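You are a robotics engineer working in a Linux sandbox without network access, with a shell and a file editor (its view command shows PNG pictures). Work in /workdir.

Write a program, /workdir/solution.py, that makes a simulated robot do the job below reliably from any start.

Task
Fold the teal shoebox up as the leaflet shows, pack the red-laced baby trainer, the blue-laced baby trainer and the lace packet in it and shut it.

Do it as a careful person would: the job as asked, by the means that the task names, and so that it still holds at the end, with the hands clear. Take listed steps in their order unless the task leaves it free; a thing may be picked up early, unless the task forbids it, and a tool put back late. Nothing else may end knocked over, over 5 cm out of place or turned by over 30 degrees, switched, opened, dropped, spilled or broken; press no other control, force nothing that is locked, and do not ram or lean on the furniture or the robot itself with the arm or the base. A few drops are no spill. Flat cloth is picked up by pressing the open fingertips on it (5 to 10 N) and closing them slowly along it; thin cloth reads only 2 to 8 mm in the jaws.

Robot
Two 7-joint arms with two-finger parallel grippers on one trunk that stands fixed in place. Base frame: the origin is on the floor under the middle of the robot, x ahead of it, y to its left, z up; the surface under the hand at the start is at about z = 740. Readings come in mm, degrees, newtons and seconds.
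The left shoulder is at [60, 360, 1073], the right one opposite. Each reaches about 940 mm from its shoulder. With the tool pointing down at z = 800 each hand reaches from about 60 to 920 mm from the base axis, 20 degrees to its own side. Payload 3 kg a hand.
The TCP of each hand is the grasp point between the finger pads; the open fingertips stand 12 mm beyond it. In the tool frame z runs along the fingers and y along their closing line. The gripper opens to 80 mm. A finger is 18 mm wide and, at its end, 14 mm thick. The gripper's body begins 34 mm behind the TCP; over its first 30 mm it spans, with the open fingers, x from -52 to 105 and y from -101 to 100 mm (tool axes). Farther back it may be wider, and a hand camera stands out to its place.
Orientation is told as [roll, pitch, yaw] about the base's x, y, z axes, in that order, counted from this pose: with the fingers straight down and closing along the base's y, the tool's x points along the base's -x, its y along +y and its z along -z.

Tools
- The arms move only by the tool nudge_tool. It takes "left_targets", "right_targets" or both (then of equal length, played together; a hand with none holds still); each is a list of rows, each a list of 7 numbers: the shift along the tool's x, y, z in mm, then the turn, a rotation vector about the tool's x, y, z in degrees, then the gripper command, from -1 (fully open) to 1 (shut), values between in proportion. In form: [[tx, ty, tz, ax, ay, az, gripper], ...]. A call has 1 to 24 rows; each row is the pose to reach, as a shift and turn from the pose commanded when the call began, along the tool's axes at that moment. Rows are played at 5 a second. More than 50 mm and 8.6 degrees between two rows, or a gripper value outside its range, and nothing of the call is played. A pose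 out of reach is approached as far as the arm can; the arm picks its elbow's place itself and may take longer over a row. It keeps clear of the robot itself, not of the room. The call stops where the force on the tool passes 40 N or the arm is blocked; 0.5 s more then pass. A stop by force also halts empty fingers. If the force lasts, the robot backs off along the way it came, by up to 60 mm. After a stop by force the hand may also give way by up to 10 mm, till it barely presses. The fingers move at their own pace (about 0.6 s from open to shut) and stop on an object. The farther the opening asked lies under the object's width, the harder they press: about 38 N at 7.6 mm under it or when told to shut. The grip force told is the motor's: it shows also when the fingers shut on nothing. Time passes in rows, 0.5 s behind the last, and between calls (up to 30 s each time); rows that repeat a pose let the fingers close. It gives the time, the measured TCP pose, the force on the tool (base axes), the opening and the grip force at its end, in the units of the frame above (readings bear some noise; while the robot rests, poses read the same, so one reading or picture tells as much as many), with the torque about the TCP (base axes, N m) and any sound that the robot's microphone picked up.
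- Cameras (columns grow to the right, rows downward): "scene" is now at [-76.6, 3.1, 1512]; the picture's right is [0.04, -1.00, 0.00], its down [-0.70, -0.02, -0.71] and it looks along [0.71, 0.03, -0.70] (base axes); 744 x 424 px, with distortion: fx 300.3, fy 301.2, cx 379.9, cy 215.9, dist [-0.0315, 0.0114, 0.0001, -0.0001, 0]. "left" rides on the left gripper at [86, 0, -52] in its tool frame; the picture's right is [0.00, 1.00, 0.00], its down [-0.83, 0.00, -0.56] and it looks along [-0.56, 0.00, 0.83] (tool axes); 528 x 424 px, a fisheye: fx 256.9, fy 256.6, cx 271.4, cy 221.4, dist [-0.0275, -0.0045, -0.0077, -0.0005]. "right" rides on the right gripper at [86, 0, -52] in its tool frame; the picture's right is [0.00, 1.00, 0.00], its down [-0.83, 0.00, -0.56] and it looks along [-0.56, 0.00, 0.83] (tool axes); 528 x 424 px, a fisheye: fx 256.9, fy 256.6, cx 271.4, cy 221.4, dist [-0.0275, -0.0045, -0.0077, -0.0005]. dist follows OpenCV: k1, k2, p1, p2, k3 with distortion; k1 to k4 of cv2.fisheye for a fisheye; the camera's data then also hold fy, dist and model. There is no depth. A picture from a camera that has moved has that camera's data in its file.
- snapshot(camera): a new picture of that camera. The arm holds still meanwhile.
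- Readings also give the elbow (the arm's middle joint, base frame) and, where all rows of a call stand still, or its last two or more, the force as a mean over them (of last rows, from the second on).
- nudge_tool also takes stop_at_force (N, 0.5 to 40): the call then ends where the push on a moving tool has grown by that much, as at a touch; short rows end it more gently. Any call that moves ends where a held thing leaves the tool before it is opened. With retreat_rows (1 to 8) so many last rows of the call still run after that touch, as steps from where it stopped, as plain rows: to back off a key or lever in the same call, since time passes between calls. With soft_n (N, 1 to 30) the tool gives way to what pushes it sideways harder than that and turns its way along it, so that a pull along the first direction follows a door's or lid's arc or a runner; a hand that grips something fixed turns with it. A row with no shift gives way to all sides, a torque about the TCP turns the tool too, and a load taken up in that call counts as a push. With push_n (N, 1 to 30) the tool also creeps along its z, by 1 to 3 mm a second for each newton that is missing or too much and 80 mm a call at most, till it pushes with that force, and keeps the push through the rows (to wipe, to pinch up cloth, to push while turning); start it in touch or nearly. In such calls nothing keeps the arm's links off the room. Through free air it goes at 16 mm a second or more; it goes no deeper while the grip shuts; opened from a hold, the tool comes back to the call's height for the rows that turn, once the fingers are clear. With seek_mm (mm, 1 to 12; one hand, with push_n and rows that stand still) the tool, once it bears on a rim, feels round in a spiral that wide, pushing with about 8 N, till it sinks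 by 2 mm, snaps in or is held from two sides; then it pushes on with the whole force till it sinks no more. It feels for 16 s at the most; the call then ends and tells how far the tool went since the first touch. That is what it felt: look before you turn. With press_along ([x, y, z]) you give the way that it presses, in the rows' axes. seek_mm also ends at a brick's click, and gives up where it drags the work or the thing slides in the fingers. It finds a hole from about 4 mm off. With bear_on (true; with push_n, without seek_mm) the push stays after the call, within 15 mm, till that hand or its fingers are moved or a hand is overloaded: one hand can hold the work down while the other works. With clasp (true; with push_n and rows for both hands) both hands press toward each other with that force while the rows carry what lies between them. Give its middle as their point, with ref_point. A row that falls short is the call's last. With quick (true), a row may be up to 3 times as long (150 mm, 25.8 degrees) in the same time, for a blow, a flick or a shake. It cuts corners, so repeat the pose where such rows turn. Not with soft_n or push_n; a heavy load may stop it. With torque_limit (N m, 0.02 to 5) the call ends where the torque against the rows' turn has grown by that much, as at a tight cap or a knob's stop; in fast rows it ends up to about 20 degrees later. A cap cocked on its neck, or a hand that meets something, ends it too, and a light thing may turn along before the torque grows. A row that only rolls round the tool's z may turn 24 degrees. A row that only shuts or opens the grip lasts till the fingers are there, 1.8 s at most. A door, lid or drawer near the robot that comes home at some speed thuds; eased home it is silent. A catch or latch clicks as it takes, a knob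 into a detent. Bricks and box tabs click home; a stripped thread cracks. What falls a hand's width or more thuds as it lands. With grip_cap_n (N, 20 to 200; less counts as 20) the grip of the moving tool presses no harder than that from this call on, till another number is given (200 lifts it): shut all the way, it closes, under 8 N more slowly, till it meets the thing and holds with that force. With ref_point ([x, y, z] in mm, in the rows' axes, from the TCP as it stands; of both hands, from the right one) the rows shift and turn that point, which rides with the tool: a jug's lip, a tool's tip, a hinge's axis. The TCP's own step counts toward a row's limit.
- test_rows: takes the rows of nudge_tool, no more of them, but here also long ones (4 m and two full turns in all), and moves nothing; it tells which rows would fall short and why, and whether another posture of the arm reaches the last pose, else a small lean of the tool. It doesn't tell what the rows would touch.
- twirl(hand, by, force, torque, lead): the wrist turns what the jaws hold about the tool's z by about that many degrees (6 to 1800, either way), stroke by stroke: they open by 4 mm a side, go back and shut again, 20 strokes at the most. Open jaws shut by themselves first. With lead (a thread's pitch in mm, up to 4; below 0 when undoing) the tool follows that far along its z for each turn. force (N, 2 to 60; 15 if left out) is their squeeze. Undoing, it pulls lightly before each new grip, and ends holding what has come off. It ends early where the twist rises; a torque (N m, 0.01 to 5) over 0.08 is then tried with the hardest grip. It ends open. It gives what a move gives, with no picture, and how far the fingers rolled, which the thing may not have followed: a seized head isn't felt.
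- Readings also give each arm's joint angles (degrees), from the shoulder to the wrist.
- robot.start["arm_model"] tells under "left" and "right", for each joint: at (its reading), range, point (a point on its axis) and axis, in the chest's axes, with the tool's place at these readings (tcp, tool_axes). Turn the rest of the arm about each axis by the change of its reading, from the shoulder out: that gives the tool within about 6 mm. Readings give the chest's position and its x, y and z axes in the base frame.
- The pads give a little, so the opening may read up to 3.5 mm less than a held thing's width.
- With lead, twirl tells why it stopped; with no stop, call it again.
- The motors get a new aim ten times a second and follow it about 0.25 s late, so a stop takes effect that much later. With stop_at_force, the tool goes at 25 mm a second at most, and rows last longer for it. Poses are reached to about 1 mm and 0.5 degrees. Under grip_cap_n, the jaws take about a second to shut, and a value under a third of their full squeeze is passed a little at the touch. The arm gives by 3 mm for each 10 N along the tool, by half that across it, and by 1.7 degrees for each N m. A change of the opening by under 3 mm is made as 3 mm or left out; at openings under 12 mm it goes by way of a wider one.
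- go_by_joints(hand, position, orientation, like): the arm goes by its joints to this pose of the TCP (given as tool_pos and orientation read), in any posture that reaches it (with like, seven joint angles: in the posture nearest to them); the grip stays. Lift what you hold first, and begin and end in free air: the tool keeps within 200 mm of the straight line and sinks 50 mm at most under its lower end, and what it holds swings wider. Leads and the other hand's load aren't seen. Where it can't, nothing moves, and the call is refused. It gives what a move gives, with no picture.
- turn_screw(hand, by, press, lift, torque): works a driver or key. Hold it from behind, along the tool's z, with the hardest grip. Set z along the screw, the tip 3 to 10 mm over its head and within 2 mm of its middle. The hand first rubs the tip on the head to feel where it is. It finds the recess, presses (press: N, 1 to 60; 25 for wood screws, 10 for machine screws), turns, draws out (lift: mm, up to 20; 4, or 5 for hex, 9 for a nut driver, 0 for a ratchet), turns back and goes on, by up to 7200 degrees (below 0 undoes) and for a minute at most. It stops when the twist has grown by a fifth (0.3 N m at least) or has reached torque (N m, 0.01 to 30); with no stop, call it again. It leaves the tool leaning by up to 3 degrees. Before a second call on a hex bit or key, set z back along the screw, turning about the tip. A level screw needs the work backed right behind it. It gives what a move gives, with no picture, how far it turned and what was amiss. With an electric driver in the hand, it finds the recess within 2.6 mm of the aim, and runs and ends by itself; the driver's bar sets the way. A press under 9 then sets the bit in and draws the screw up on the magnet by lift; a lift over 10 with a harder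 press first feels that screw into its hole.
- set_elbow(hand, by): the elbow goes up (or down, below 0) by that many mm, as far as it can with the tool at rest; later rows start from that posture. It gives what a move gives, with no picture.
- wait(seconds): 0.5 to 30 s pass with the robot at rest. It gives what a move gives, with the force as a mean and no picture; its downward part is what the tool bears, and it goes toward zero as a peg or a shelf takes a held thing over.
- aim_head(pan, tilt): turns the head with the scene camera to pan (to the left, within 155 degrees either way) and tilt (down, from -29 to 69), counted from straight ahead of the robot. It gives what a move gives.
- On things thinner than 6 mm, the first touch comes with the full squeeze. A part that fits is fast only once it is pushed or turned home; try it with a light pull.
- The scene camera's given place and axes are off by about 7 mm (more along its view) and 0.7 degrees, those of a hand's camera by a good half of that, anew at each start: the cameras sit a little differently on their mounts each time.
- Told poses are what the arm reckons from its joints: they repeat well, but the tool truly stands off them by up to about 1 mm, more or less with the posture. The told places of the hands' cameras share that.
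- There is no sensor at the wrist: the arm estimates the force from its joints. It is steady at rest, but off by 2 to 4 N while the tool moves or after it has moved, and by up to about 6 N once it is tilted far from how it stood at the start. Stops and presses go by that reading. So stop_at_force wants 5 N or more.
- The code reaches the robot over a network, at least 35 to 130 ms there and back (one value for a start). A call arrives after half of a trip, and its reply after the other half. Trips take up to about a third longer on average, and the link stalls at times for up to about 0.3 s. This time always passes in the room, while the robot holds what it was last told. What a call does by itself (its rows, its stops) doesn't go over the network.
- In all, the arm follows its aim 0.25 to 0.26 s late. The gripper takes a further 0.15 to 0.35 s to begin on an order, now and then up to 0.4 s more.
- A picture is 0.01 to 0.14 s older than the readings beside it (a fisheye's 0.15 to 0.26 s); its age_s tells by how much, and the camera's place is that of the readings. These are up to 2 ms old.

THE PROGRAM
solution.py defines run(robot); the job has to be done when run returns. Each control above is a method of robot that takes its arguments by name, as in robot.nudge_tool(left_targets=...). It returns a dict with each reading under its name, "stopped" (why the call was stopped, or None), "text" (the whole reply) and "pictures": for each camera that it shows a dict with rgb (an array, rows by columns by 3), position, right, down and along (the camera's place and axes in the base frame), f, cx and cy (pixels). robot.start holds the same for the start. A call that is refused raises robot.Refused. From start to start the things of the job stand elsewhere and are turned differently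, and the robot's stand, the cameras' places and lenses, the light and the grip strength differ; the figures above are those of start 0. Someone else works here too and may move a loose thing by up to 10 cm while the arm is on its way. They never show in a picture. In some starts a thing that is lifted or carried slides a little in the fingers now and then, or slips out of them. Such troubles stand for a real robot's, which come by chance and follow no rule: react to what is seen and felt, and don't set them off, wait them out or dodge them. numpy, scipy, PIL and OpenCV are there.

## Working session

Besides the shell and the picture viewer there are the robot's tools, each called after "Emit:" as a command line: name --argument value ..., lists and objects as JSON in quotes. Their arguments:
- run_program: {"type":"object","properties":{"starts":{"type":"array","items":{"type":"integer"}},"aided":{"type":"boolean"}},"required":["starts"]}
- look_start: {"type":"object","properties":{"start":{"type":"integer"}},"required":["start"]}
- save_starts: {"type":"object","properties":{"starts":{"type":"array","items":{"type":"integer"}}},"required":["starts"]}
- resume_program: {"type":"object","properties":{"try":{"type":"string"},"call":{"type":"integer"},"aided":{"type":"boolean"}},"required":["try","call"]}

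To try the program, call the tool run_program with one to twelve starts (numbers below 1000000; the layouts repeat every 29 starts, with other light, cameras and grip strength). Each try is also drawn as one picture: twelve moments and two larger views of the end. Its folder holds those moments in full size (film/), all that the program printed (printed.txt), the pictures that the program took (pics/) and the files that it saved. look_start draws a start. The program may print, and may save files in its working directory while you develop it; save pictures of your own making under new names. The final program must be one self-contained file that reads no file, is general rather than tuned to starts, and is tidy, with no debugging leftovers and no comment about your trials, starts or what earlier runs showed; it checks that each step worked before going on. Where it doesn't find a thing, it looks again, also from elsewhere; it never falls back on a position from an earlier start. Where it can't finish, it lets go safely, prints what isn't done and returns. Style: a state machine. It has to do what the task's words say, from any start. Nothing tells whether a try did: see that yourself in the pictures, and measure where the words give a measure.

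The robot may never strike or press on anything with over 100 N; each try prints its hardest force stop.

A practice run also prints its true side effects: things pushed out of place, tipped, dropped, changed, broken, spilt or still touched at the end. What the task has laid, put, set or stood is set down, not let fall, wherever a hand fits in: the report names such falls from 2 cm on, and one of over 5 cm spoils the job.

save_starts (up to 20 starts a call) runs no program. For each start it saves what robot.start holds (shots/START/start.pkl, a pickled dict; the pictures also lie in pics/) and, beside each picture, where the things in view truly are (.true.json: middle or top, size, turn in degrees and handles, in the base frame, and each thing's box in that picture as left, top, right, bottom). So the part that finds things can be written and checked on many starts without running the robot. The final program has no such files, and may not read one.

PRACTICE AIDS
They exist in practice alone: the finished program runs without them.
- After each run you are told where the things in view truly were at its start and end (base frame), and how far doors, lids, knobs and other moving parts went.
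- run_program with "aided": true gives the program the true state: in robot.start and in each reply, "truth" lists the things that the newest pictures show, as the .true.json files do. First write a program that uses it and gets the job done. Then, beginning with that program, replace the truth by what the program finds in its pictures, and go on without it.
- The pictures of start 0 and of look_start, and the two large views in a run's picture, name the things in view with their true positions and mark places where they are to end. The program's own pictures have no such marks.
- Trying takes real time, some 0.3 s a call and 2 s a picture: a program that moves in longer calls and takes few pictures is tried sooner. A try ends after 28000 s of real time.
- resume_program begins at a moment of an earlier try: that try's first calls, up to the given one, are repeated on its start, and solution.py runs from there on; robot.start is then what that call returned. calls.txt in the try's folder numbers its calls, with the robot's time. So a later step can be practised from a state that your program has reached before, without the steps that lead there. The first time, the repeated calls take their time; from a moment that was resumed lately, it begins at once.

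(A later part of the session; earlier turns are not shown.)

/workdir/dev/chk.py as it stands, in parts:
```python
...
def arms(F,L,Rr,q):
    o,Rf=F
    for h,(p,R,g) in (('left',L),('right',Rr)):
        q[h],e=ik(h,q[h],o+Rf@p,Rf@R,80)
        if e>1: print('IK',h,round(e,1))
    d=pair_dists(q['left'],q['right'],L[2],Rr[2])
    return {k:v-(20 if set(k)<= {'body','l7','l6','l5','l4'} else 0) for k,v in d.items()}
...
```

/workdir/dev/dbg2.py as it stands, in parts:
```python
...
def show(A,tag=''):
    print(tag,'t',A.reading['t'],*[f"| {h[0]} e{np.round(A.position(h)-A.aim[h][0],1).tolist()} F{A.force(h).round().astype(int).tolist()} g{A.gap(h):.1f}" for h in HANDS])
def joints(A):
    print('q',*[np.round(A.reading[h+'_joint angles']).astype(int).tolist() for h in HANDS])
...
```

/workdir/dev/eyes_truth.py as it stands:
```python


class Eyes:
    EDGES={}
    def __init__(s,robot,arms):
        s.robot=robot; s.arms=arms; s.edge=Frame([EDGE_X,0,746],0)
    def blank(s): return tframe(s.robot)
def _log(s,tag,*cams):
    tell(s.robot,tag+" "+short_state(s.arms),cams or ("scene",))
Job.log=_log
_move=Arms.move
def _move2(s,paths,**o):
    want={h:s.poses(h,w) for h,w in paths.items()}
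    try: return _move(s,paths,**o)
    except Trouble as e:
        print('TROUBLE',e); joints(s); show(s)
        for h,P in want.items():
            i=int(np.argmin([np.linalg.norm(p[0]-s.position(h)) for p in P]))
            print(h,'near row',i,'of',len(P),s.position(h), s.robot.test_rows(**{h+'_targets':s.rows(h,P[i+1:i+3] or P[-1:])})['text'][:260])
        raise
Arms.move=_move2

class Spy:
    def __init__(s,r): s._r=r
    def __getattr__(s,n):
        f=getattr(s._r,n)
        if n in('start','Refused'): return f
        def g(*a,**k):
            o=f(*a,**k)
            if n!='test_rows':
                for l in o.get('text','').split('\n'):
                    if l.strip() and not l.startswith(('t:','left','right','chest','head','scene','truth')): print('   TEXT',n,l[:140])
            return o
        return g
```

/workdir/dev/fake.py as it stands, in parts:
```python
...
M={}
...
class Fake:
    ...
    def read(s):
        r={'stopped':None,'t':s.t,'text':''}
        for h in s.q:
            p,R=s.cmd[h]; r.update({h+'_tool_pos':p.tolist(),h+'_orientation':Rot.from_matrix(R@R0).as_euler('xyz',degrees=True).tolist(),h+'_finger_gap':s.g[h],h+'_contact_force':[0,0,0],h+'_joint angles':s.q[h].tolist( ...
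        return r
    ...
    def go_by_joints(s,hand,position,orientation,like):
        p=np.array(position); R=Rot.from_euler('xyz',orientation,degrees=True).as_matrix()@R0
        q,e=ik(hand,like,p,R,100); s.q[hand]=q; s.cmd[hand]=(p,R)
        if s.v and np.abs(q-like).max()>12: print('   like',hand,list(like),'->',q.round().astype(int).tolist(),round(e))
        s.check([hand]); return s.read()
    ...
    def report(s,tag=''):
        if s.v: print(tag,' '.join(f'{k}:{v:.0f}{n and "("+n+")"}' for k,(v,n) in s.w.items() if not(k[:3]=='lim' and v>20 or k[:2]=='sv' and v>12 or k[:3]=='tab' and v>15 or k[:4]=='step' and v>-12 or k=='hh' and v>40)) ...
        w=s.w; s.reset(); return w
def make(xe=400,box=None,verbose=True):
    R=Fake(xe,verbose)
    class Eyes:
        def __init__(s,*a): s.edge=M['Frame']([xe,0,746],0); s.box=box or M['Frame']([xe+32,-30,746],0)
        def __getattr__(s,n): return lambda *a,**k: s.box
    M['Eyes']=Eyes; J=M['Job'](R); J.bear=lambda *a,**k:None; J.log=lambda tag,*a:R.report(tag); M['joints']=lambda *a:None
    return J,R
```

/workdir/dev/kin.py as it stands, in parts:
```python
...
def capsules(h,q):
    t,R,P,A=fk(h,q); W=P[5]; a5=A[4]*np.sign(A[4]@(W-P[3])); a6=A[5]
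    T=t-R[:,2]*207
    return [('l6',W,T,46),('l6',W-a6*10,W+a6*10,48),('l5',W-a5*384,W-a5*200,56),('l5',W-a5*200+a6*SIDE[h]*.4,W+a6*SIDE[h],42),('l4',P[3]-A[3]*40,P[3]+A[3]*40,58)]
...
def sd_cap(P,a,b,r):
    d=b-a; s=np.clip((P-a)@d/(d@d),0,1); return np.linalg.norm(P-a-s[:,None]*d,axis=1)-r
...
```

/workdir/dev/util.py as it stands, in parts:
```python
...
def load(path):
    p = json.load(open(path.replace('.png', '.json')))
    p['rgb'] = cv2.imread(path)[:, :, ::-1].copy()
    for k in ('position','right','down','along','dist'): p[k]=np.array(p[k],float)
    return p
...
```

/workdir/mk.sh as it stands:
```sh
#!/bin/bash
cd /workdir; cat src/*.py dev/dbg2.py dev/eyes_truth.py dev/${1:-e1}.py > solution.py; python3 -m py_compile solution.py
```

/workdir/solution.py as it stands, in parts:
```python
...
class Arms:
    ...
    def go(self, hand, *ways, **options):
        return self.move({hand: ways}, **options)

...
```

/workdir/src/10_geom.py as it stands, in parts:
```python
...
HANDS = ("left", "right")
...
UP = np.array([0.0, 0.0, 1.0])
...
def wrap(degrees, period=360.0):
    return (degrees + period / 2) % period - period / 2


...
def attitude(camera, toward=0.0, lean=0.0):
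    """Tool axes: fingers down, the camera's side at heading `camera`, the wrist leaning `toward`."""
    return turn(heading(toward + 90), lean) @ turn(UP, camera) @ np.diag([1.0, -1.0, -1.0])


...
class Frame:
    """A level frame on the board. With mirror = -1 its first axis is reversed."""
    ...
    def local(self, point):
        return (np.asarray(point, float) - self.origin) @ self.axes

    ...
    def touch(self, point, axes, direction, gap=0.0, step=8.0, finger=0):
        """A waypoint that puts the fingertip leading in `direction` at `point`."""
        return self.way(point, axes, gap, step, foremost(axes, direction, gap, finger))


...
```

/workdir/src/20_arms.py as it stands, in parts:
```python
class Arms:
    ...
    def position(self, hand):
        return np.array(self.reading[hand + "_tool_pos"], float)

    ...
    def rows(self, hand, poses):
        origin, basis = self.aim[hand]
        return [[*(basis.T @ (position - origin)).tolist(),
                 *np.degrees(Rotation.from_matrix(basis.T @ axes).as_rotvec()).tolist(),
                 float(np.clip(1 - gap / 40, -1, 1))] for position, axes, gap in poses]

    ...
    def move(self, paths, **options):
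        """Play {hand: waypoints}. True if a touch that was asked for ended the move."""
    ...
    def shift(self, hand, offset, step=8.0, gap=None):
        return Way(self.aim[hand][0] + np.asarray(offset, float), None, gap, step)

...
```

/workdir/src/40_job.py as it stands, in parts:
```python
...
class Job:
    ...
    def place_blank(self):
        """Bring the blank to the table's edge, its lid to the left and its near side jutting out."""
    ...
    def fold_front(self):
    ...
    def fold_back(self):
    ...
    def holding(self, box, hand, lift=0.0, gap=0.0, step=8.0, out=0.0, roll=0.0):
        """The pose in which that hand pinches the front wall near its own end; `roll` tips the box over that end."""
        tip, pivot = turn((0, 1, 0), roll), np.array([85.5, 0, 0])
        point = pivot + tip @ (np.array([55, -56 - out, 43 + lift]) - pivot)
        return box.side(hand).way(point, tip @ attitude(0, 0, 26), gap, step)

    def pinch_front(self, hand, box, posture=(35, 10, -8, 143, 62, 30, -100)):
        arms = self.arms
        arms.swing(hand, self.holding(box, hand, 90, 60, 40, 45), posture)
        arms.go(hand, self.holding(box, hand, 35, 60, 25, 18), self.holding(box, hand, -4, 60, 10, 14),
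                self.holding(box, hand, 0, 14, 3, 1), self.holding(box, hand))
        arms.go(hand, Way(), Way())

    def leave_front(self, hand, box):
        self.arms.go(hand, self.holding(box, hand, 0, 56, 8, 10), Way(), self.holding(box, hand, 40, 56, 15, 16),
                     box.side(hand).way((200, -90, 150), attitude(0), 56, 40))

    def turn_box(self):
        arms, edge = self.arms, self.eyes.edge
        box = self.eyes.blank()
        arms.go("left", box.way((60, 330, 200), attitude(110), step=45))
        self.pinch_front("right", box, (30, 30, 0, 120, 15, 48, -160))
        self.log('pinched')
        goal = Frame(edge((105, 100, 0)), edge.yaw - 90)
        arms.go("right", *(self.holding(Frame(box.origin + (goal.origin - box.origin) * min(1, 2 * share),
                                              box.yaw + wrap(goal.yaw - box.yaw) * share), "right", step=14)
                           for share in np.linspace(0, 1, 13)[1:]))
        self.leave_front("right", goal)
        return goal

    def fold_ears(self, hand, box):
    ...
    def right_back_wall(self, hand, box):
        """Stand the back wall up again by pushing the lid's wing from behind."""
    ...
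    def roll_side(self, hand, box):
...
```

```bash
cd /workdir && python - <<'E'
s=open('src/40_job.py').read()
old=s[s.index("        arms.go(\"right\", *(self.holding(Frame(box.origin + (goal"):s.index("        self.leave_front(\"right\", goal)")]
s=s.replace(old,"        self.carry(\"right\", box, goal)\n")
s=s.replace("    def turn_box(self):",'''    def carry(self, hand, box, goal):
        """Slide the box by its pinched front wall."""
        travel, twist = goal.origin - box.origin, wrap(goal.yaw - box.yaw)
        self.arms.go(hand, *(self.holding(Frame(box.origin + travel * min(1, 2 * share), box.yaw + twist * share),
                                          hand, step=14) for share in np.linspace(0, 1, 13)[1:]))

    def turn_box(self):''')
open('src/40_job.py','w').write(s)
E
cat > /tmp/t4.py <<'E'
exec(open('/workdir/dev/fake.py').read())
M['print']=lambda *a:None
def det(ql,qr):
    def C(h,q):
        t,R=fk(h,q)[:2]; return capsules(h,q)+[('l7',t-R[:,2]*160,t-R[:,2]*110,46),('b',t-R[:,2]*68-R[:,1]*75,t-R[:,2]*68+R[:,1]*75,30)]
    return sorted((round(sd_cap(np.linspace(a,b,12),c,d,s).min()-r),n,m) for n,a,b,r in C('left',ql) for m,c,d,s in C('right',qr))[:1]
for xe in (388,447):
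  for y in (0,-40):
    J,R=make(xe,verbose=False); J.fold_front(); J.fold_back(); R.report()
    J.log=lambda tag,*a:None
    box=J.turn_box(); J.fold_ears('left',box); J.fold_ears('right',box)
    J.pinch_front('left',box); J.right_back_wall('right',box); R.report()
    R.v=True
    J.roll_side('right',box); R.report('R'); R.v=False; J.pinch_front('right',box); g=M['Frame']([xe+105,y,746],-90); J.carry('right',box,g); J.roll_side('left',g); R.v=True; R.report('L %d'%y)
E
python /tmp/t4.py
```

```text
R link:26 stepl:-20 liml:9(q4) hh:16(body-body) l3[21,-14,-12,165,-6,29,-76] r-0[41,2,-10,145,0,34,1]
L 0 limr:14(q4) link:18 hh:16(body-body) stepr:-19 l1[31,-5,-12,153,-2,32,-9] r2[35,-9,-10,160,-3,29,-63]
R link:26 stepl:-20 liml:9(q4) hh:16(body-body) l3[21,-14,-12,165,-6,29,-76] r-0[41,2,-10,145,0,34,1]
L -40 limr:11(q4) link:28 hh:16(body-body) stepr:-19 l1[36,-3,-11,150,-1,33,-5] r1[26,-12,-7,163,-3,29,-69]
   like right [-20, 12, 38, 143, 48, 34, -42] -> [-18, 14, 37, 134, 49, 34, -24] 0
R link:31 stepl:-16 liml:19(q4) hh:16(body-body) l2[32,-5,-24,155,-4,30,-78] r-1[32,9,-4,135,1,36,-3]
L 0 link:12 hh:16(body-body) stepr:-15 l-0[23,3,-5,142,1,34,-13] r0[42,-1,-20,150,-1,31,-68]
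   like right [-20, 12, 38, 143, 48, 34, -42] -> [-18, 14, 37, 134, 49, 34, -24] 0
R link:31 stepl:-16 liml:19(q4) hh:16(body-body) l2[32,-5,-24,155,-4,30,-78] r-1[32,9,-4,135,1,36,-3]
L -40 link:20 hh:16(body-body) stepr:-15 l-0[27,5,-5,140,1,35,-9] r1[35,-3,-19,153,-2,30,-72]
```

```bash
cd /workdir
python - <<'E'
import json,glob,numpy as np
for s in range(29):
    T={}
    for f in glob.glob(f'shots/{s}/pics/*.true.json'):
        d=json.load(open(f)); d=d if isinstance(d,list) else d.get('things',d)
        for t in d: T[t['name']]=t
    if s==0: print(T['red-laced baby trainer'], T.get('packing kit board'), list(T))
    g=lambda n:(*map(int,T[n]['centre'][:2]),int(T[n]['yaw'])) if n in T else None
    print(s,g('teal shoebox'),'R',g('red-laced baby trainer'),'B',g('blue-laced baby trainer'),'P',g('lace packet'),'bd',g('packing kit board'))
E
cat dev/util.py dev/cam.py
```

```text
{'name': 'red-laced baby trainer', 'centre': [775.0, 321.0, 766.0], 'size': [45.0, 105.0, 39.0], 'yaw': -49.0, 'tilt': 0, 'foot_top_z': [746.0, 785.0], 'box': [319, 185, 361, 236]} None ['teal shoebox', 'red-laced baby trainer', 'teal shoebox inside', 'blue-laced baby trainer', 'lace packet', 'teal shoebox right inner wall', 'teal shoebox left back ear', 'teal shoebox left wall top', 'teal shoebox left inner wall', 'teal shoebox left outer wall', 'teal shoebox right wall top', 'teal shoebox right front ear', 'teal shoebox left lid wing', 'teal shoebox right outer wall', 'teal shoebox left front ear', 'teal shoebox back wall']
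0 (587, 45, -89) R (775, 321, -49) B (774, -246, 23) P (658, -275, 89) bd None
1 (559, 24, -116) R (659, 279, -90) B (701, -269, -38) P (560, -399, 98) bd None
2 (637, -75, 47) R (750, 226, -160) B (749, -272, 107) P (470, -310, 5) bd None
3 (680, -37, 41) R (777, 185, -89) B (790, -276, -108) P (542, -349, 110) bd (664, 4, -90)
4 (531, 37, -90) R (706, 297, 153) B (674, -168, 63) P (442, -220, 2) bd None
5 (535, 25, -90) R (647, 289, 143) B (664, -202, 73) P (514, -222, -84) bd None
6 (651, 24, 150) R (772, 232, 84) B (790, -248, 127) P (508, -299, -1) bd (659, 14, -91)
7 (609, 36, -176) R (754, 241, 162) B (733, -293, 109) P (488, -244, 35) bd (618, -28, -90)
8 (541, 43, -90) R (655, 284, -127) B (715, -229, -158) P (492, -322, -6) bd (616, 43, -90)
9 (580, -11, -90) R (766, 187, 71) B (777, -222, -26) P (591, -252, -64) bd (655, -11, -90)
10 (619, -70, 24) R (750, 168, 95) B (704, -309, -90) P (450, -325, -131) bd (612, -49, -89)
11 (588, 28, -89) R (724, 322, -53) B (721, -190, -171) P (624, -347, 113) bd (663, 29, -89)
12 (561, 32, -127) R (667, 293, 76) B (727, -264, 131) P (534, -303, -40) bd None
13 (585, 25, -90) R (769, 258, 121) B (721, -239, 5) P (545, -328, 105) bd None
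14 (534, -9, -90) R (749, 172, -87) B (724, -235, 25) P (465, -259, 115) bd None
15 (649, 63, 160) R (703, 267, -26) B (808, -276, 139) P (682, -329, 151) bd None
16 (587, 24, -103) R (775, 270, 122) B (742, -293, 157) P (598, -260, -52) bd (667, -11, -90)
17 (608, -87, -3) R (655, 275, -90) B (664, -295, 135) P (469, -377, -54) bd (610, -25, -90)
18 (626, -30, -13) R (652, 301, -90) B (739, -270, -166) P (631, -324, 162) bd (608, 1, -90)
19 (586, 12, -90) R (766, 211, -68) B (791, -260, 22) P (658, -284, -16) bd None
20 (609, 64, -75) R (784, 314, -95) B (792, -215, 92) P (682, -303, -3) bd None
21 (540, 15, -89) R (708, 317, 130) B (692, -239, 45) P (468, -281, 42) bd None
22 (500, 8, -90) R (677, 228, -133) B (695, -265, 123) P (460, -289, 123) bd None
23 (594, 19, -141) R (675, 251, 38) B (747, -302, -141) P (530, -344, 21) bd None
24 (585, -25, -90) R (746, 236, -82) B (738, -306, -63) P (566, -360, 164) bd None
25 (545, -11, -90) R (760, 163, -73) B (747, -236, -142) P (487, -364, 81) bd (620, -12, -90)
26 (547, -50, -107) R (724, 145, -145) B (749, -357, 147) P (641, -285, -71) bd None
27 (533, 36, -90) R (722, 331, 127) B (698, -240, 117) P (436, -264, -146) bd (608, 36, -90)
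28 (691, -36, 42) R (738, 318, -176) B (702, -248, 84) P (569, -352, -34) bd (661, 14, -89)
import numpy as np, cv2, json, pickle, glob, os
exec(open('/workdir/dev/cam.py').read())
def load(path):
    p = json.load(open(path.replace('.png', '.json')))
    p['rgb'] = cv2.imread(path)[:, :, ::-1].copy()
    for k in ('position','right','down','along','dist'): p[k]=np.array(p[k],float)
    return p
def ortho(pic, o, a, b, w, h, s):
    j, i = np.meshgrid(np.arange(w), np.arange(h))
    P = np.asarray(o,float) + ((j - w/2)/s)[..., None] * np.asarray(a,float) + ((i - h/2)/s)[..., None] * np.asarray(b,float)
    m = project(pic, P).astype(np.float32)
    return cv2.remap(pic['rgb'], m[..., 0], m[..., 1], cv2.INTER_CUBIC)
def save(name, rgb): cv2.imwrite('/workdir/pics/' + name, np.ascontiguousarray(rgb[:, :, ::-1]))
def project(pic, P):
    d = np.asarray(P, float) - np.asarray(pic['position'], float)
    x, y, z = d @ np.asarray(pic['right']), d @ np.asarray(pic['down']), d @ np.asarray(pic['along'])
    k = pic['dist']
    if pic['model'] == 'fisheye':
        r = np.hypot(x, y) + 1e-9
        t = np.arctan2(r, z); t2 = t * t
        s = t * (1 + t2 * (k[0] + t2 * (k[1] + t2 * (k[2] + t2 * k[3])))) / r
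        u, v = x * s, y * s
        bad = t > 1.25
    else:
        zz = np.maximum(z, 1e-6)
        a, b = x / zz, y / zz; r2 = a * a + b * b
        s = 1 + r2 * (k[0] + r2 * (k[1] + r2 * k[4]))
        u = a * s + 2 * k[2] * a * b + k[3] * (r2 + 2 * a * a)
        v = b * s + k[2] * (r2 + 2 * b * b) + 2 * k[3] * a * b
        bad = (z <= 0) | (r2 > 3)
    out = np.stack([pic['f'] * u + pic['cx'], pic['fy'] * v + pic['cy']], -1)
    out[bad] = -1e4
    return out
```

```bash
cd /workdir && python - <<'E'
s=open('dev/eyes_truth.py').read()
s=s.replace("s.edge=Frame([EDGE_X,0,746],0)","""b=[t for t in robot.start.get('truth',[]) if t['name']=='packing kit board']
        s.edge=Frame([b[0]['centre'][0]-220 if b and not EDGE_X else EDGE_X,0,746],0)""").replace("s.arms=arms; b=","s.arms=arms\n        b=")
s=s.replace("'scene','truth')","'scene','truth','taken')")
open('dev/eyes_truth.py','w').write(s)
E
cat > dev/e1.py <<'E'


EDGE_X=None
def run(robot):
    robot=Spy(robot)
    J=Job(robot); log=J.log; quiet=lambda *a:None; arms=J.arms; J.log=quiet
    J.place_blank(); J.fold_front(); log('front'); J.fold_back(); log('back')
    J.turn_box()
    J.fold_ears('left',J.eyes.blank())
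    J.fold_ears('right',J.eyes.blank()); log('ears')
    box=J.eyes.blank()
    J.pinch_front('left',box)
    J.right_back_wall('right',box); log('righted')
    J.roll_side('right',box); log('right')
    box=J.eyes.blank()
    J.pinch_front('right',box); goal=Frame(J.eyes.edge((105,-40,0)),-90); J.carry('right',box,goal)
    J.roll_side('left',goal); log('left')
E
./mk.sh e1
```

```text
(no output)
```

Emit:
run_program --starts '[27,3]' --aided true

```text
start 27: the program crashed; ended at 84 s after 44 calls; force stops 0; side effects: none; picture: runs/038_start27/film.png
truly, at the start (base frame, mm): teal shoebox middle [533.0, 36.0, 747.0], turned -90.0 degrees; red-laced baby trainer middle [722.0, 331.0, 766.0], turned 127.0 degrees; teal shoebox inside top [537.0, 36.0, 748.0], turned -90.0 degrees; blue-laced baby trainer middle [698.0, -240.0, 766.0], turned 117.0 degrees; lace packet middle [436.0, -264.0, 755.0], turned -146.0 degrees; teal shoebox left back ear middle [616.0, 144.0, 747.0], turned to 0.0 degrees (shut 90.0, open 0.0); teal shoebox right inner wall middle [533.0, -140.0, 747.0], turned to -0.0 degrees (shut 90.0, open 0.0); teal shoebox left inner wall middle [533.0, 212.0, 747.0], turned to -0.0 degrees (shut 90.0, open 0.0); teal shoebox left wall top middle [533.0, 181.0, 747.0], turned to -0.0 degrees (shut 90.0, open 0.0); teal shoebox left lid wing middle [703.0, 135.0, 747.0], turned to 0.0 degrees (shut 90.0, open 0.0); teal shoebox left outer wall middle [533.0, 151.0, 747.0], turned to 0.0 degrees (shut 90.0, open 0.0); teal shoebox right wall top middle [533.0, -109.0, 747.0], turned to -0.0 degrees (shut 90.0, open 0.0); teal shoebox right back ear middle [616.0, -72.0, 747.0], turned to 0.0 degrees (shut 90.0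, open 0.0); teal shoebox right outer wall middle [533.0, -78.0, 747.0], turned to 0.0 degrees (shut 90.0, open 0.0); teal shoebox back wall middle [618.0, 36.0, 747.0], turned to -0.0 degrees (shut 90.0, open 0.0); packing kit board middle [608.0, 36.0, 743.0], turned -90.0 degrees
truly, at the end (base frame, mm): teal shoebox middle [419.0, -30.0, 747.0], turned 0.0 degrees; red-laced baby trainer middle [722.0, 331.0, 766.0], turned 127.0 degrees; teal shoebox inside top [419.0, -26.0, 748.0], turned 0.0 degrees; blue-laced baby trainer middle [699.0, -240.0, 766.0], turned 117.0 degrees; lace packet middle [436.0, -264.0, 755.0], turned -146.0 degrees; teal shoebox left front ear middle [311.0, -113.0, 747.0], turned to 0.0 degrees (shut 90.0, open 0.0); teal shoebox front wall middle [419.0, -114.0, 747.0], turned to -0.0 degrees (shut 90.0, open 0.0); teal shoebox tuck flap middle [419.0, 218.0, 747.0], turned to 0.0 degrees (shut 90.0, open 0.0); teal shoebox lid middle [419.0, 138.0, 747.0], turned to 0.0 degrees (shut 90.0, open 0.0); teal shoebox left outer wall middle [304.0, -30.0, 747.0], turned to -0.3 degrees (shut 90.0, open 0.0); teal shoebox left wall top middle [273.0, -30.0, 747.0], turned to -0.0 degrees (shut 90.0, open 0.0); teal shoebox right lid wing middle [518.0, 139.0, 747.0], turned to 0.0 degrees (shut 90.0, open 0.0); teal shoebox left inner wall middle [243.0, -30.0, 747.0], turned to 0.0 degrees (shut 90.0, open 0.0); teal shoebox left lid wing middle [320.0, 140.0, 747.0], turned to 0.0 degrees (shut 90.0, open 0.0); teal shoebox right front ear middle [527.0, -113.0, 747.0], turned to 0.0 degrees (shut 90.0, open 0.0); teal shoebox back wall middle [419.0, 55.0, 747.0], turned to -0.0 degrees (shut 90.0, open 0.0)
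truly, parts that move: teal shoebox left back ear turns from 90 (shut) to 0 (open) degrees: 0 at the start, 0 to 0 on the way, 0 at the end; teal shoebox right inner wall turns from 90 (shut) to 0 (open) degrees: -0 at the start, -0 to 0.1 on the way, 0 at the end; teal shoebox left inner wall turns from 90 (shut) to 0 (open) degrees: -0 at the start, -0 to 0.1 on the way, 0 at the end; teal shoebox left wall top turns from 90 (shut) to 0 (open) degrees: -0 at the start, -0.1 to -0 on the way, -0 at the end; teal shoebox left lid wing turns from 90 (shut) to 0 (open) degrees: 0 at the start, 0 to 0 on the way, 0 at the end; teal shoebox left outer wall turns from 90 (shut) to 0 (open) degrees: 0 at the start, -0.3 to 0 on the way, -0.3 at the end; teal shoebox right wall top turns from 90 (shut) to 0 (open) degrees: -0 at the start, -0.1 to -0 on the way, -0 at the end; teal shoebox right back ear turns from 90 (shut) to 0 (open) degrees: 0 at the start, 0 to 0 on the way, 0 at the end
Traceback (most recent call last):
  File "solution.py", line 231, in swing
    self.reading = self.robot.go_by_joints(hand=hand, position=way.position.tolist(),
                   ~~~~~~~~~~~~~~~~~~~~~~~^^^^^^^^^^^^^^^^^^^^^^^^^^^^^^^^^^^^^^^^^^^
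  File "solution.py", line 564, in g
    o=f(*a,**k)
Refused: it found no way there; nothing moved

During handling of the above exception, another exception occurred:

Traceback (most recent call last):
  File "solution.py", line 576, in run
    J.place_blank(); J.fold_front(); log('front'); J.fold_back(); log('back')
                     ~~~~~~~~~~~~^^
  File "solution.py", line 341, in fold_front
    self.press("left", box, (25, 20), attitude(70, 70, 24), (-20, 45, 55, 128, -30, 22, -60))
    ~~~~~~~~~~^^^^^^^^^^^^^^^^^^^^^^^^^^^^^^^^^^^^^^^^^^^^^^^^^^^^^^^^^^^^^^^^^^^^^^^^^^^^^^^
  File "solution.py", line 264, in press
    arms.swing(hand, box.touch(point + 110 * UP, axes, -UP, gap, 40), posture)
    ~~~~~~~~~~^^^^^^^^^^^^^^^^^^^^^^^^^^^^^^^^^^^^^^^^^^^^^^^^^^^^^^^^^^^^^^^^
  File "solution.py", line 234, in swing
    raise Trouble(f"the {hand} arm finds no way: {refusal}")
<run_path>.Trouble: the left arm finds no way: it found no way there; nothing moved

start 3: the program crashed; ended at 23 s after 16 calls; force stops 1, the hardest at 40 N; side effects: baby box left front ear is still touched; baby box flap is still touched; picture: runs/038_start3/film.png
truly, at the start (base frame, mm): teal shoebox middle [680.0, -37.0, 747.0], turned 41.0 degrees; red-laced baby trainer middle [777.0, 185.0, 766.0], turned -89.0 degrees; teal shoebox inside top [677.0, -34.0, 748.0], turned 41.0 degrees; blue-laced baby trainer middle [790.0, -276.0, 766.0], turned -108.0 degrees; lace packet middle [542.0, -349.0, 755.0], turned 110.0 degrees; teal shoebox tuck flap middle [518.0, 151.0, 747.0], turned to 0.0 degrees (shut 90.0, open 0.0); teal shoebox lid middle [571.0, 90.0, 747.0], turned to 0.0 degrees (shut 90.0, open 0.0); teal shoebox left lid wing middle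 [494.0, 27.0, 747.0], turned to 0.0 degrees (shut 90.0, open 0.0); teal shoebox right lid wing middle [644.0, 156.0, 747.0], turned to 0.0 degrees (shut 90.0, open 0.0); teal shoebox back wall middle [625.0, 27.0, 747.0], turned to -0.0 degrees (shut 90.0, open 0.0); teal shoebox left front ear middle [652.0, -170.0, 747.0], turned to -0.0 degrees (shut 90.0, open 0.0); teal shoebox left back ear middle [544.0, -45.0, 747.0], turned to 0.0 degrees (shut 90.0, open 0.0); teal shoebox left inner wall middle [547.0, -152.0, 747.0], turned to -0.0 degrees (shut 90.0, open 0.0); teal shoebox right back ear middle [708.0, 96.0, 747.0], turned to 0.0 degrees (shut 90.0, open 0.0); packing kit board middle [664.0, 4.0, 743.0], turned -90.0 degrees; teal shoebox left wall top middle [570.0, -132.0, 747.0], turned to -0.0 degrees (shut 90.0, open 0.0)
truly, at the end (base frame, mm): teal shoebox middle [578.0, -45.0, 747.0], turned 10.0 degrees; red-laced baby trainer middle [777.0, 185.0, 766.0], turned -89.0 degrees; teal shoebox inside top [578.0, -41.0, 748.0], turned 10.0 degrees; blue-laced baby trainer middle [790.0, -276.0, 766.0], turned -108.0 degrees; lace packet middle [542.0, -349.0, 755.0], turned 110.0 degrees; teal shoebox left front ear middle [486.0, -145.0, 747.0], turned to -0.0 degrees (shut 90.0, open 0.0); teal shoebox tuck flap middle [537.0, 200.0, 747.0], turned to -0.0 degrees (shut 90.0, open 0.0); teal shoebox lid middle [550.0, 121.0, 747.0], turned to 0.0 degrees (shut 90.0, open 0.0); teal shoebox left outer wall middle [465.0, -64.0, 747.0], turned to 0.0 degrees (shut 90.0, open 0.0); teal shoebox left wall top middle [435.0, -69.0, 747.0], turned to 0.0 degrees (shut 90.0, open 0.0); teal shoebox right lid wing middle [647.0, 139.0, 747.0],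 turned to 0.0 degrees (shut 90.0, open 0.0); teal shoebox front wall middle [592.0, -128.0, 747.0], turned to 0.0 degrees (shut 90.0, open 0.0); teal shoebox left inner wall middle [405.0, -74.0, 747.0], turned to 0.0 degrees (shut 90.0, open 0.0); teal shoebox left lid wing middle [452.0, 106.0, 747.0], turned to 0.0 degrees (shut 90.0, open 0.0); teal shoebox back wall middle [564.0, 39.0, 747.0], turned to -0.0 degrees (shut 90.0, open 0.0); teal shoebox left back ear middle [458.0, 19.0, 747.0], turned to 0.0 degrees (shut 90.0, open 0.0)
truly, parts that move: teal shoebox tuck flap turns from 90 (shut) to 0 (open) degrees: 0 at the start, 0 to 0 on the way, -0 at the end; teal shoebox lid turns from 90 (shut) to 0 (open) degrees: 0 at the start, 0 to 0 on the way, 0 at the end; teal shoebox left lid wing turns from 90 (shut) to 0 (open) degrees: 0 at the start, 0 to 0 on the way, 0 at the end; teal shoebox right lid wing turns from 90 (shut) to 0 (open) degrees: 0 at the start, 0 to 0 on the way, 0 at the end; teal shoebox back wall turns from 90 (shut) to 0 (open) degrees: -0 at the start, -0 to -0 on the way, -0 at the end; teal shoebox left front ear turns from 90 (shut) to 0 (open) degrees: -0 at the start, -0 to -0 on the way, -0 at the end; teal shoebox left back ear turns from 90 (shut) to 0 (open) degrees: 0 at the start, 0 to 0 on the way, 0 at the end; teal shoebox left inner wall turns from 90 (shut) to 0 (open) degrees: -0 at the start, -0 to -0 on the way, 0 at the end
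   TEXT nudge_tool stops so far: 1, the hardest at 40 N
   TEXT nudge_tool stopped in row 5 (left hand): the force on the tool passed its limit at 40 N (the readings are from after the stop); the commanded pose is n
TROUBLE the arm was stopped: stopped in row 5 (left hand): the force on the tool passed its limit at 40 N (the readings are from after the stop); the commanded pose is now the measured one
q [12, 32, 4, 128, -6, 20, -13] [18, 27, 6, 138, -11, 15, 0]
 t 23.3 | l e[0.0, 0.0, 0.0] F[2, 2, -1] g8.5 | r e[0.0, 0.0, 0.0] F[-2, 1, 3] g0.0
left near row 3 of 16 [568.  201.4 759.7] every row is in reach
right near row 2 of 16 [ 491.8 -145.1  760.1] every row is in reach
Traceback (most recent call last):
  File "solution.py", line 576, in run
    J.place_blank(); J.fold_front(); log('front'); J.fold_back(); log('back')
    ~~~~~~~~~~~~~^^
  File "solution.py", line 323, in place_blank
    self.drag_to(lambda now: about(edge.yaw), 40, 8)
    ~~~~~~~~~~~~^^^^^^^^^^^^^^^^^^^^^^^^^^^^^^^^^^^^
  File "solution.py", line 309, in drag_to
    self.stroke(box, goal)
    ~~~~~~~~~~~^^^^^^^^^^^
  File "solution.py", line 301, in stroke
    arms.move(paths)
    ~~~~~~~~~^^^^^^^
  File "solution.py", line 549, in _move2
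    try: return _move(s,paths,**o)
                ~~~~~^^^^^^^^^^^^^
  File "solution.py", line 220, in move
    raise Trouble(f"the arm was stopped: {self.reading['stopped']}")
<run_path>.Trouble: the arm was stopped: stopped in row 5 (left hand): the force on the tool passed its limit at 40 N (the readings are from after the stop); the commanded pose is now the measured one
```

```bash
cd /workdir; tail -4 runs/038_start27/calls.txt; cat > /tmp/t5.py <<'E'
exec(open('/workdir/dev/fake.py').read())
M['print']=lambda *a:None
def det(ql,qr):
    def C(h,q):
        t,R=fk(h,q)[:2]; return capsules(h,q)+[('l7',t-R[:,2]*160,t-R[:,2]*110,46),('b',t-R[:,2]*68-R[:,1]*75,t-R[:,2]*68+R[:,1]*75,30)]
    return sorted((round(sd_cap(np.linspace(a,b,12),c,d,s).min()-r),n,m) for n,a,b,r in C('left',ql) for m,c,d,s in C('right',qr))[:2]
for xe in (388,396,447):
    J,R=make(xe); g=R.go_by_joints
    def gg(**k):
        o=g(**k); print(k['hand'],np.round(k['position']),R.q[k['hand']].round(),det(R.q['left'],R.q['right']),'elbow',fk(k['hand'],R.q[k['hand']])[2][3].round()); return o
    R.go_by_joints=gg
    J.fold_front()
E
python /tmp/t5.py
```

```text
40 79.1 s snapshot
41 79.2 s snapshot
42 83.5 s go_by_joints
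43 84.3 s nudge_tool
right [ 340. -174.  822.] [  29.    2.    4.  163.   93.   25. -148.] [(334, 'l5', 'l5'), (348, 'b', 'l5')] elbow [ 139. -311. 1386.]
left [445. -10. 872.] [-29.  38.  64. 135. -26.  24. -58.] [(158, 'l7', 'l5'), (170, 'b', 'b')] elbow [ 292.  404. 1299.]
125 limr:11(q4) tabr:12(body) link:62 tabl:14(cam) hh:33(block-body) l33[-12,48,44,130,-34,13,-57] r3[36,16,11,148,99,14,-141]
right [ 348. -174.  822.] [  28.    3.    3.  162.   92.   25. -147.] [(331, 'l5', 'l5'), (343, 'b', 'l5')] elbow [ 143. -310. 1385.]
left [453. -10. 872.] [-29.  39.  64. 134. -26.  25. -59.] [(159, 'l7', 'l5'), (170, 'b', 'b')] elbow [ 294.  404. 1296.]
125 limr:12(q4) tabr:12(body) link:62 tabl:14(cam) hh:33(block-body) l34[-13,49,44,129,-34,14,-57] r3[36,17,11,147,97,14,-139]
right [ 399. -174.  822.] [  26.    7.    1.  155.   83.   27. -142.] [(314, 'l5', 'l5'), (316, 'b', 'l5')] elbow [ 169. -306. 1376.]
left [504. -10. 872.] [-26.  43.  61. 125. -26.  30. -62.] [(162, 'l7', 'l5'), (170, 'b', 'b')] elbow [ 311.  404. 1277.]
125 limr:19(q4) tabr:12(body) link:62 tabl:14(cam) hh:33(block-body) l37[-15,53,46,121,-33,20,-61] r2[34,20,7,142,85,16,-132]
```

```bash
cd /workdir && cat > dev/e1.py <<'E'


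EDGE_X=388
def run(robot):
    J=Job(robot); arms=J.arms; joints(arms); print(arms.position('left'), arms.reading['left_orientation'])
    box=Frame([419,-30,746],0)
    way=box.touch(np.array([25,20,111.6]), attitude(70,70,24), -UP)
    print(robot.test_rows(left_targets=arms.rows('left',[(way.position,way.axes,0)]))['text'][:300])
    ang=Rotation.from_matrix(way.axes @ np.diag([-1.0, 1.0, -1.0])).as_euler("xyz", degrees=True).tolist()
    for like in ((-20, 45, 55, 128, -30, 22, -60),(-29,38,64,135,-26,24,-58),(-15,30,45,138,-20,20,-65),None):
        try:
            arms.reading=robot.go_by_joints(hand='left',position=way.position.tolist(),orientation=ang,**({'like':list(like)} if like else {})); print('ok',like); joints(arms); break
        except robot.Refused as e: print(like,e)
E
./mk.sh e1
```

```text
(no output)
```

Emit:
resume_program --try "038_start27" --call 43

```text
start 27: the program ran to its end; ended at 87 s after 3 calls; force stops 0; side effects: none; picture: runs/039_start27/film.png
truly, at the start (base frame, mm): teal shoebox middle [533.0, 36.0, 747.0], turned -90.0 degrees; red-laced baby trainer middle [722.0, 331.0, 766.0], turned 127.0 degrees; teal shoebox inside top [537.0, 36.0, 748.0], turned -90.0 degrees; blue-laced baby trainer middle [698.0, -240.0, 766.0], turned 117.0 degrees; lace packet middle [436.0, -264.0, 755.0], turned -146.0 degrees; teal shoebox left back ear middle [616.0, 144.0, 747.0], turned to 0.0 degrees (shut 90.0, open 0.0); teal shoebox right inner wall middle [533.0, -140.0, 747.0], turned to -0.0 degrees (shut 90.0, open 0.0); teal shoebox left inner wall middle [533.0, 212.0, 747.0], turned to -0.0 degrees (shut 90.0, open 0.0); teal shoebox left wall top middle [533.0, 181.0, 747.0], turned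 to -0.0 degrees (shut 90.0, open 0.0); teal shoebox left lid wing middle [703.0, 135.0, 747.0], turned to 0.0 degrees (shut 90.0, open 0.0); teal shoebox left outer wall middle [533.0, 151.0, 747.0], turned to 0.0 degrees (shut 90.0, open 0.0); teal shoebox right wall top middle [533.0, -109.0, 747.0], turned to -0.0 degrees (shut 90.0, open 0.0); teal shoebox right back ear middle [616.0, -72.0, 747.0], turned to 0.0 degrees (shut 90.0, open 0.0); teal shoebox right outer wall middle [533.0, -78.0, 747.0], turned to 0.0 degrees (shut 90.0, open 0.0); teal shoebox back wall middle [618.0, 36.0, 747.0], turned to -0.0 degrees (shut 90.0, open 0.0); packing kit board middle [608.0, 36.0, 743.0], turned -90.0 degrees
truly, at the end (base frame, mm): teal shoebox middle [419.0, -30.0, 747.0], turned 0.0 degrees; red-laced baby trainer middle [722.0, 331.0, 766.0], turned 127.0 degrees; teal shoebox inside top [419.0, -26.0, 748.0], turned 0.0 degrees; blue-laced baby trainer middle [699.0, -240.0, 766.0], turned 117.0 degrees; lace packet middle [436.0, -264.0, 755.0], turned -146.0 degrees; teal shoebox left front ear middle [311.0, -113.0, 747.0], turned to 0.0 degrees (shut 90.0, open 0.0); teal shoebox front wall middle [419.0, -114.0, 747.0], turned to -0.0 degrees (shut 90.0, open 0.0); teal shoebox back wall middle [419.0, 55.0, 747.0], turned to -0.0 degrees (shut 90.0, open 0.0); teal shoebox right outer wall middle [533.0, -30.0, 747.0], turned to 0.0 degrees (shut 90.0, open 0.0); teal shoebox right back ear middle [527.0, 53.0, 747.0], turned to 0.0 degrees (shut 90.0, open 0.0); teal shoebox left outer wall middle [304.0, -30.0, 747.0], turned to -0.3 degrees (shut 90.0, open 0.0); teal shoebox right wall top middle [564.0, -30.0, 747.0], turned to -0.0 degrees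 (shut 90.0, open 0.0); teal shoebox left wall top middle [273.0, -30.0, 747.0], turned to -0.0 degrees (shut 90.0, open 0.0); teal shoebox right front ear middle [527.0, -113.0, 747.0], turned to 0.0 degrees (shut 90.0, open 0.0); teal shoebox left inner wall middle [243.0, -30.0, 747.0], turned to 0.0 degrees (shut 90.0, open 0.0); teal shoebox left back ear middle [311.0, 53.0, 747.0], turned to 0.0 degrees (shut 90.0, open 0.0)
truly, parts that move: teal shoebox left back ear turns from 90 (shut) to 0 (open) degrees: 0 at the start, 0 to 0 on the way, 0 at the end; teal shoebox right inner wall turns from 90 (shut) to 0 (open) degrees: -0 at the start, -0 to 0.1 on the way, 0 at the end; teal shoebox left inner wall turns from 90 (shut) to 0 (open) degrees: -0 at the start, -0 to 0.1 on the way, 0 at the end; teal shoebox left wall top turns from 90 (shut) to 0 (open) degrees: -0 at the start, -0.1 to -0 on the way, -0 at the end; teal shoebox left lid wing turns from 90 (shut) to 0 (open) degrees: 0 at the start, 0 to 0 on the way, 0 at the end; teal shoebox left outer wall turns from 90 (shut) to 0 (open) degrees: 0 at the start, -0.3 to 0 on the way, -0.3 at the end; teal shoebox right wall top turns from 90 (shut) to 0 (open) degrees: -0 at the start, -0.1 to -0 on the way, -0 at the end; teal shoebox right back ear turns from 90 (shut) to 0 (open) degrees: 0 at the start, 0 to 0 on the way, 0 at the end
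q [5, -2, 15, 154, 1, 29, -16] [15, 2, 18, 163, 93, 24, -147]
[448.9 218.  888.4] [0.1, 0.0, -34.9]
every row is in reach
(-20, 45, 55, 128, -30, 22, -60) it found no way there; nothing moved
ok (-29, 38, 64, 135, -26, 24, -58)
q [-29, 38, 64, 136, -24, 24, -60] [15, 2, 18, 163, 93, 25, -147]
```

```bash
cd /workdir && cat runs/038_start3/calls.txt | tr '\n' ';'; cat > dev/e1.py <<'E'


EDGE_X=444
def run(robot):
    robot=Spy(robot)
    J=Job(robot); arms=J.arms; show(arms,'pressed'); print(arms.position('left'),arms.position('right')); joints(arms)
    arms.opening={'left':0,'right':0}
    box=Frame([578,-45,746],10)
    box=J.eyes.blank(); print(box.origin,box.yaw, box.local(arms.position('left')), box.local(arms.position('right')))
    d={'left':np.array([1.,0.1,0]),'right':np.array([-1.,-.1,0])}
    for i in range(4):
        arms.move({h:[arms.shift(h,d[h]*8-UP*(2.5 if i==0 else 0),8)] for h in HANDS}); show(arms,'d')
    box=J.eyes.blank(); print(box.origin,box.yaw)
E
./mk.sh e1
```

```text
1 0.1 s snapshot;2 0.1 s snapshot;3 3.5 s nudge_tool;4 7.4 s nudge_tool;5 7.5 s snapshot;6 7.5 s snapshot;7 9.7 s nudge_tool;8 13.5 s nudge_tool;9 13.5 s snapshot;10 15.7 s nudge_tool;11 19.5 s nudge_tool;12 19.5 s snapshot;13 21.7 s nudge_tool;14 23.3 s nudge_tool;15 23.3 s test_rows;16 23.4 s test_rows;
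```

Emit:
resume_program --try "038_start3" --call 14 --aided true

```text
start 3: the program ran to its end; ended at 27 s after 6 calls; force stops 1, the hardest at 40 N; side effects: baby box left front ear is still touched; baby box flap is still touched; picture: runs/040_start3/film.png
truly, at the start (base frame, mm): teal shoebox middle [680.0, -37.0, 747.0], turned 41.0 degrees; red-laced baby trainer middle [777.0, 185.0, 766.0], turned -89.0 degrees; teal shoebox inside top [677.0, -34.0, 748.0], turned 41.0 degrees; blue-laced baby trainer middle [790.0, -276.0, 766.0], turned -108.0 degrees; lace packet middle [542.0, -349.0, 755.0], turned 110.0 degrees; teal shoebox tuck flap middle [518.0, 151.0, 747.0], turned to 0.0 degrees (shut 90.0, open 0.0); teal shoebox lid middle [571.0, 90.0, 747.0], turned to 0.0 degrees (shut 90.0, open 0.0); teal shoebox left lid wing middle [494.0, 27.0, 747.0], turned to 0.0 degrees (shut 90.0, open 0.0); teal shoebox right lid wing middle [644.0, 156.0, 747.0], turned to 0.0 degrees (shut 90.0, open 0.0); teal shoebox back wall middle [625.0, 27.0, 747.0], turned to -0.0 degrees (shut 90.0, open 0.0); teal shoebox left front ear middle [652.0, -170.0, 747.0], turned to -0.0 degrees (shut 90.0, open 0.0); teal shoebox left back ear middle [544.0, -45.0, 747.0], turned to 0.0 degrees (shut 90.0, open 0.0); teal shoebox left inner wall middle [547.0, -152.0, 747.0], turned to -0.0 degrees (shut 90.0, open 0.0); teal shoebox right back ear middle [708.0, 96.0, 747.0], turned to 0.0 degrees (shut 90.0, open 0.0); packing kit board middle [664.0, 4.0, 743.0], turned -90.0 degrees; teal shoebox left wall top middle [570.0, -132.0, 747.0], turned to -0.0 degrees (shut 90.0, open 0.0)
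truly, at the end (base frame, mm): teal shoebox middle [571.0, -49.0, 747.0], turned 4.0 degrees; red-laced baby trainer middle [777.0, 185.0, 766.0], turned -89.0 degrees; teal shoebox inside top [571.0, -45.0, 748.0], turned 4.0 degrees; blue-laced baby trainer middle [790.0, -276.0, 766.0], turned -108.0 degrees; lace packet middle [542.0, -349.0, 755.0], turned 110.0 degrees; teal shoebox left front ear middle [469.0, -138.0, 747.0], turned to -0.0 degrees (shut 90.0, open 0.0); teal shoebox tuck flap middle [556.0, 199.0, 747.0], turned to -0.0 degrees (shut 90.0, open 0.0); teal shoebox lid middle [561.0, 119.0, 747.0], turned to 0.0 degrees (shut 90.0, open 0.0); teal shoebox left outer wall middle [457.0, -56.0, 747.0], turned to -0.0 degrees (shut 90.0, open 0.0); teal shoebox left wall top middle [426.0, -58.0, 747.0], turned to 0.0 degrees (shut 90.0, open 0.0); teal shoebox right lid wing middle [659.0, 127.0, 747.0], turned to 0.0 degrees (shut 90.0, open 0.0); teal shoebox left inner wall middle [396.0, -60.0, 747.0], turned to 0.0 degrees (shut 90.0, open 0.0); teal shoebox front wall middle [577.0, -133.0, 747.0], turned to -0.0 degrees (shut 90.0, open 0.0); teal shoebox left lid wing middle [462.0, 114.0, 747.0], turned to 0.0 degrees (shut 90.0, open 0.0); teal shoebox back wall middle [566.0, 36.0, 747.0], turned to -0.0 degrees (shut 90.0, open 0.0); teal shoebox left back ear middle [458.0, 27.0, 747.0], turned to 0.0 degrees (shut 90.0, open 0.0)
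truly, parts that move: teal shoebox tuck flap turns from 90 (shut) to 0 (open) degrees: 0 at the start, 0 to 0 on the way, -0 at the end; teal shoebox lid turns from 90 (shut) to 0 (open) degrees: 0 at the start, 0 to 0 on the way, 0 at the end; teal shoebox left lid wing turns from 90 (shut) to 0 (open) degrees: 0 at the start, 0 to 0 on the way, 0 at the end; teal shoebox right lid wing turns from 90 (shut) to 0 (open) degrees: 0 at the start, 0 to 0 on the way, 0 at the end; teal shoebox back wall turns from 90 (shut) to 0 (open) degrees: -0 at the start, -0 to -0 on the way, -0 at the end; teal shoebox left front ear turns from 90 (shut) to 0 (open) degrees: -0 at the start, -0 to -0 on the way, -0 at the end; teal shoebox left back ear turns from 90 (shut) to 0 (open) degrees: 0 at the start, 0 to 0 on the way, 0 at the end; teal shoebox left inner wall turns from 90 (shut) to 0 (open) degrees: -0 at the start, -0 to -0 on the way, 0 at the end
pressed t 23.3 | l e[0.0, 0.0, 0.0] F[2, 2, -1] g8.5 | r e[0.0, 0.0, 0.0] F[-2, 1, 3] g0.0
[567.9 201.5 760. ] [ 491.8 -145.2  760.1]
q [12, 32, 4, 128, -6, 20, -13] [18, 27, 6, 138, -11, 15, 0]
[578. -45. 746.] 10.0 [ 32.85771749 244.50895771  14.        ] [-102.28997571  -83.70926394   14.1       ]
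   TEXT nudge_tool stops so far: 1, the hardest at 40 N
d t 24.3 | l e[-0.6, -1.8, 2.1] F[-3, 0, 7] g0.0 | r e[1.4, 1.1, 2.6] F[2, 2, 8] g0.0
   TEXT nudge_tool stops so far: 1, the hardest at 40 N
d t 25.2 | l e[-1.1, -2.5, 2.2] F[-3, -2, 6] g0.0 | r e[2.5, 1.4, 2.9] F[5, 2, 5] g0.0
   TEXT nudge_tool stops so far: 1, the hardest at 40 N
d t 26.2 | l e[-0.9, -2.8, 2.2] F[-4, -3, 7] g0.0 | r e[2.6, 1.2, 2.6] F[6, 3, 6] g0.0
   TEXT nudge_tool stops so far: 1, the hardest at 40 N
d t 27.2 | l e[-1.2, -3.1, 2.3] F[-6, -3, 7] g0.0 | r e[1.7, 1.8, 2.8] F[5, 4, 5] g0.0
[571. -49. 746.] 4.0
```

```bash
cd /workdir && ls runs/038_start3/film runs/038_start3/pics | tr '\n' ' '; python - <<'E'
import cv2
im=cv2.imread('runs/038_start3/film.png'); cv2.imwrite('pics/v.png',im[600:])
E
```

```text
runs/038_start3/film: 00_0s.png 01_0s.png 02_7s.png 03_7s.png 04_7s.png 05_13s.png 06_13s.png 07_19s.png 08_19s.png 09_19s.png 10_23s.png 11_23s.png  runs/038_start3/pics: 000_left.json 000_left.png 000_right.json 000_right.png 000_scene.json 000_scene.png 001_right.json 001_right.png 002_right.json 002_right.png 006_right.json 006_right.png 007_right.json 007_right.png 011_right.json 011_right.png 015_right.json 015_right.png 
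```

View /workdir/pics/v.png

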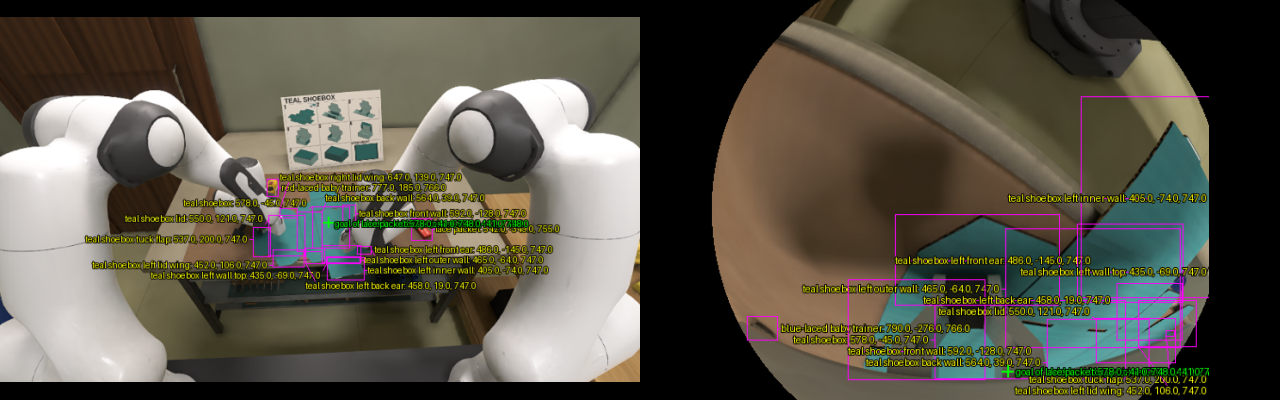

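```bash
cd /workdir && cat > dev/e1.py <<'E'


EDGE_X=444
def run(robot):
    J=Job(robot); arms=J.arms; show(arms,'pressed'); print(arms.position('left'),arms.position('right')); joints(arms)
    arms.opening={'left':0,'right':0}
    box=J.eyes.blank(); print(box.origin,box.yaw, box.local(arms.position('left')), box.local(arms.position('right')))
    d={'left':np.array([568,201.4,0])-arms.position('left'),'right':np.array([491.8,-145.1,0])-arms.position('right')}
    for h in d: d[h][2]=0; d[h]/=np.linalg.norm(d[h])
    print(d)
    for i in range(3):
        arms.move({h:[arms.shift(h,d[h]*20-UP*(2.5 if i==0 else 0),10)] for h in HANDS}); show(arms,'d'); print(arms.position('left'))
    box=J.eyes.blank(); print(box.origin,box.yaw)
E
./mk.sh e1
```

```text
(no output)
```

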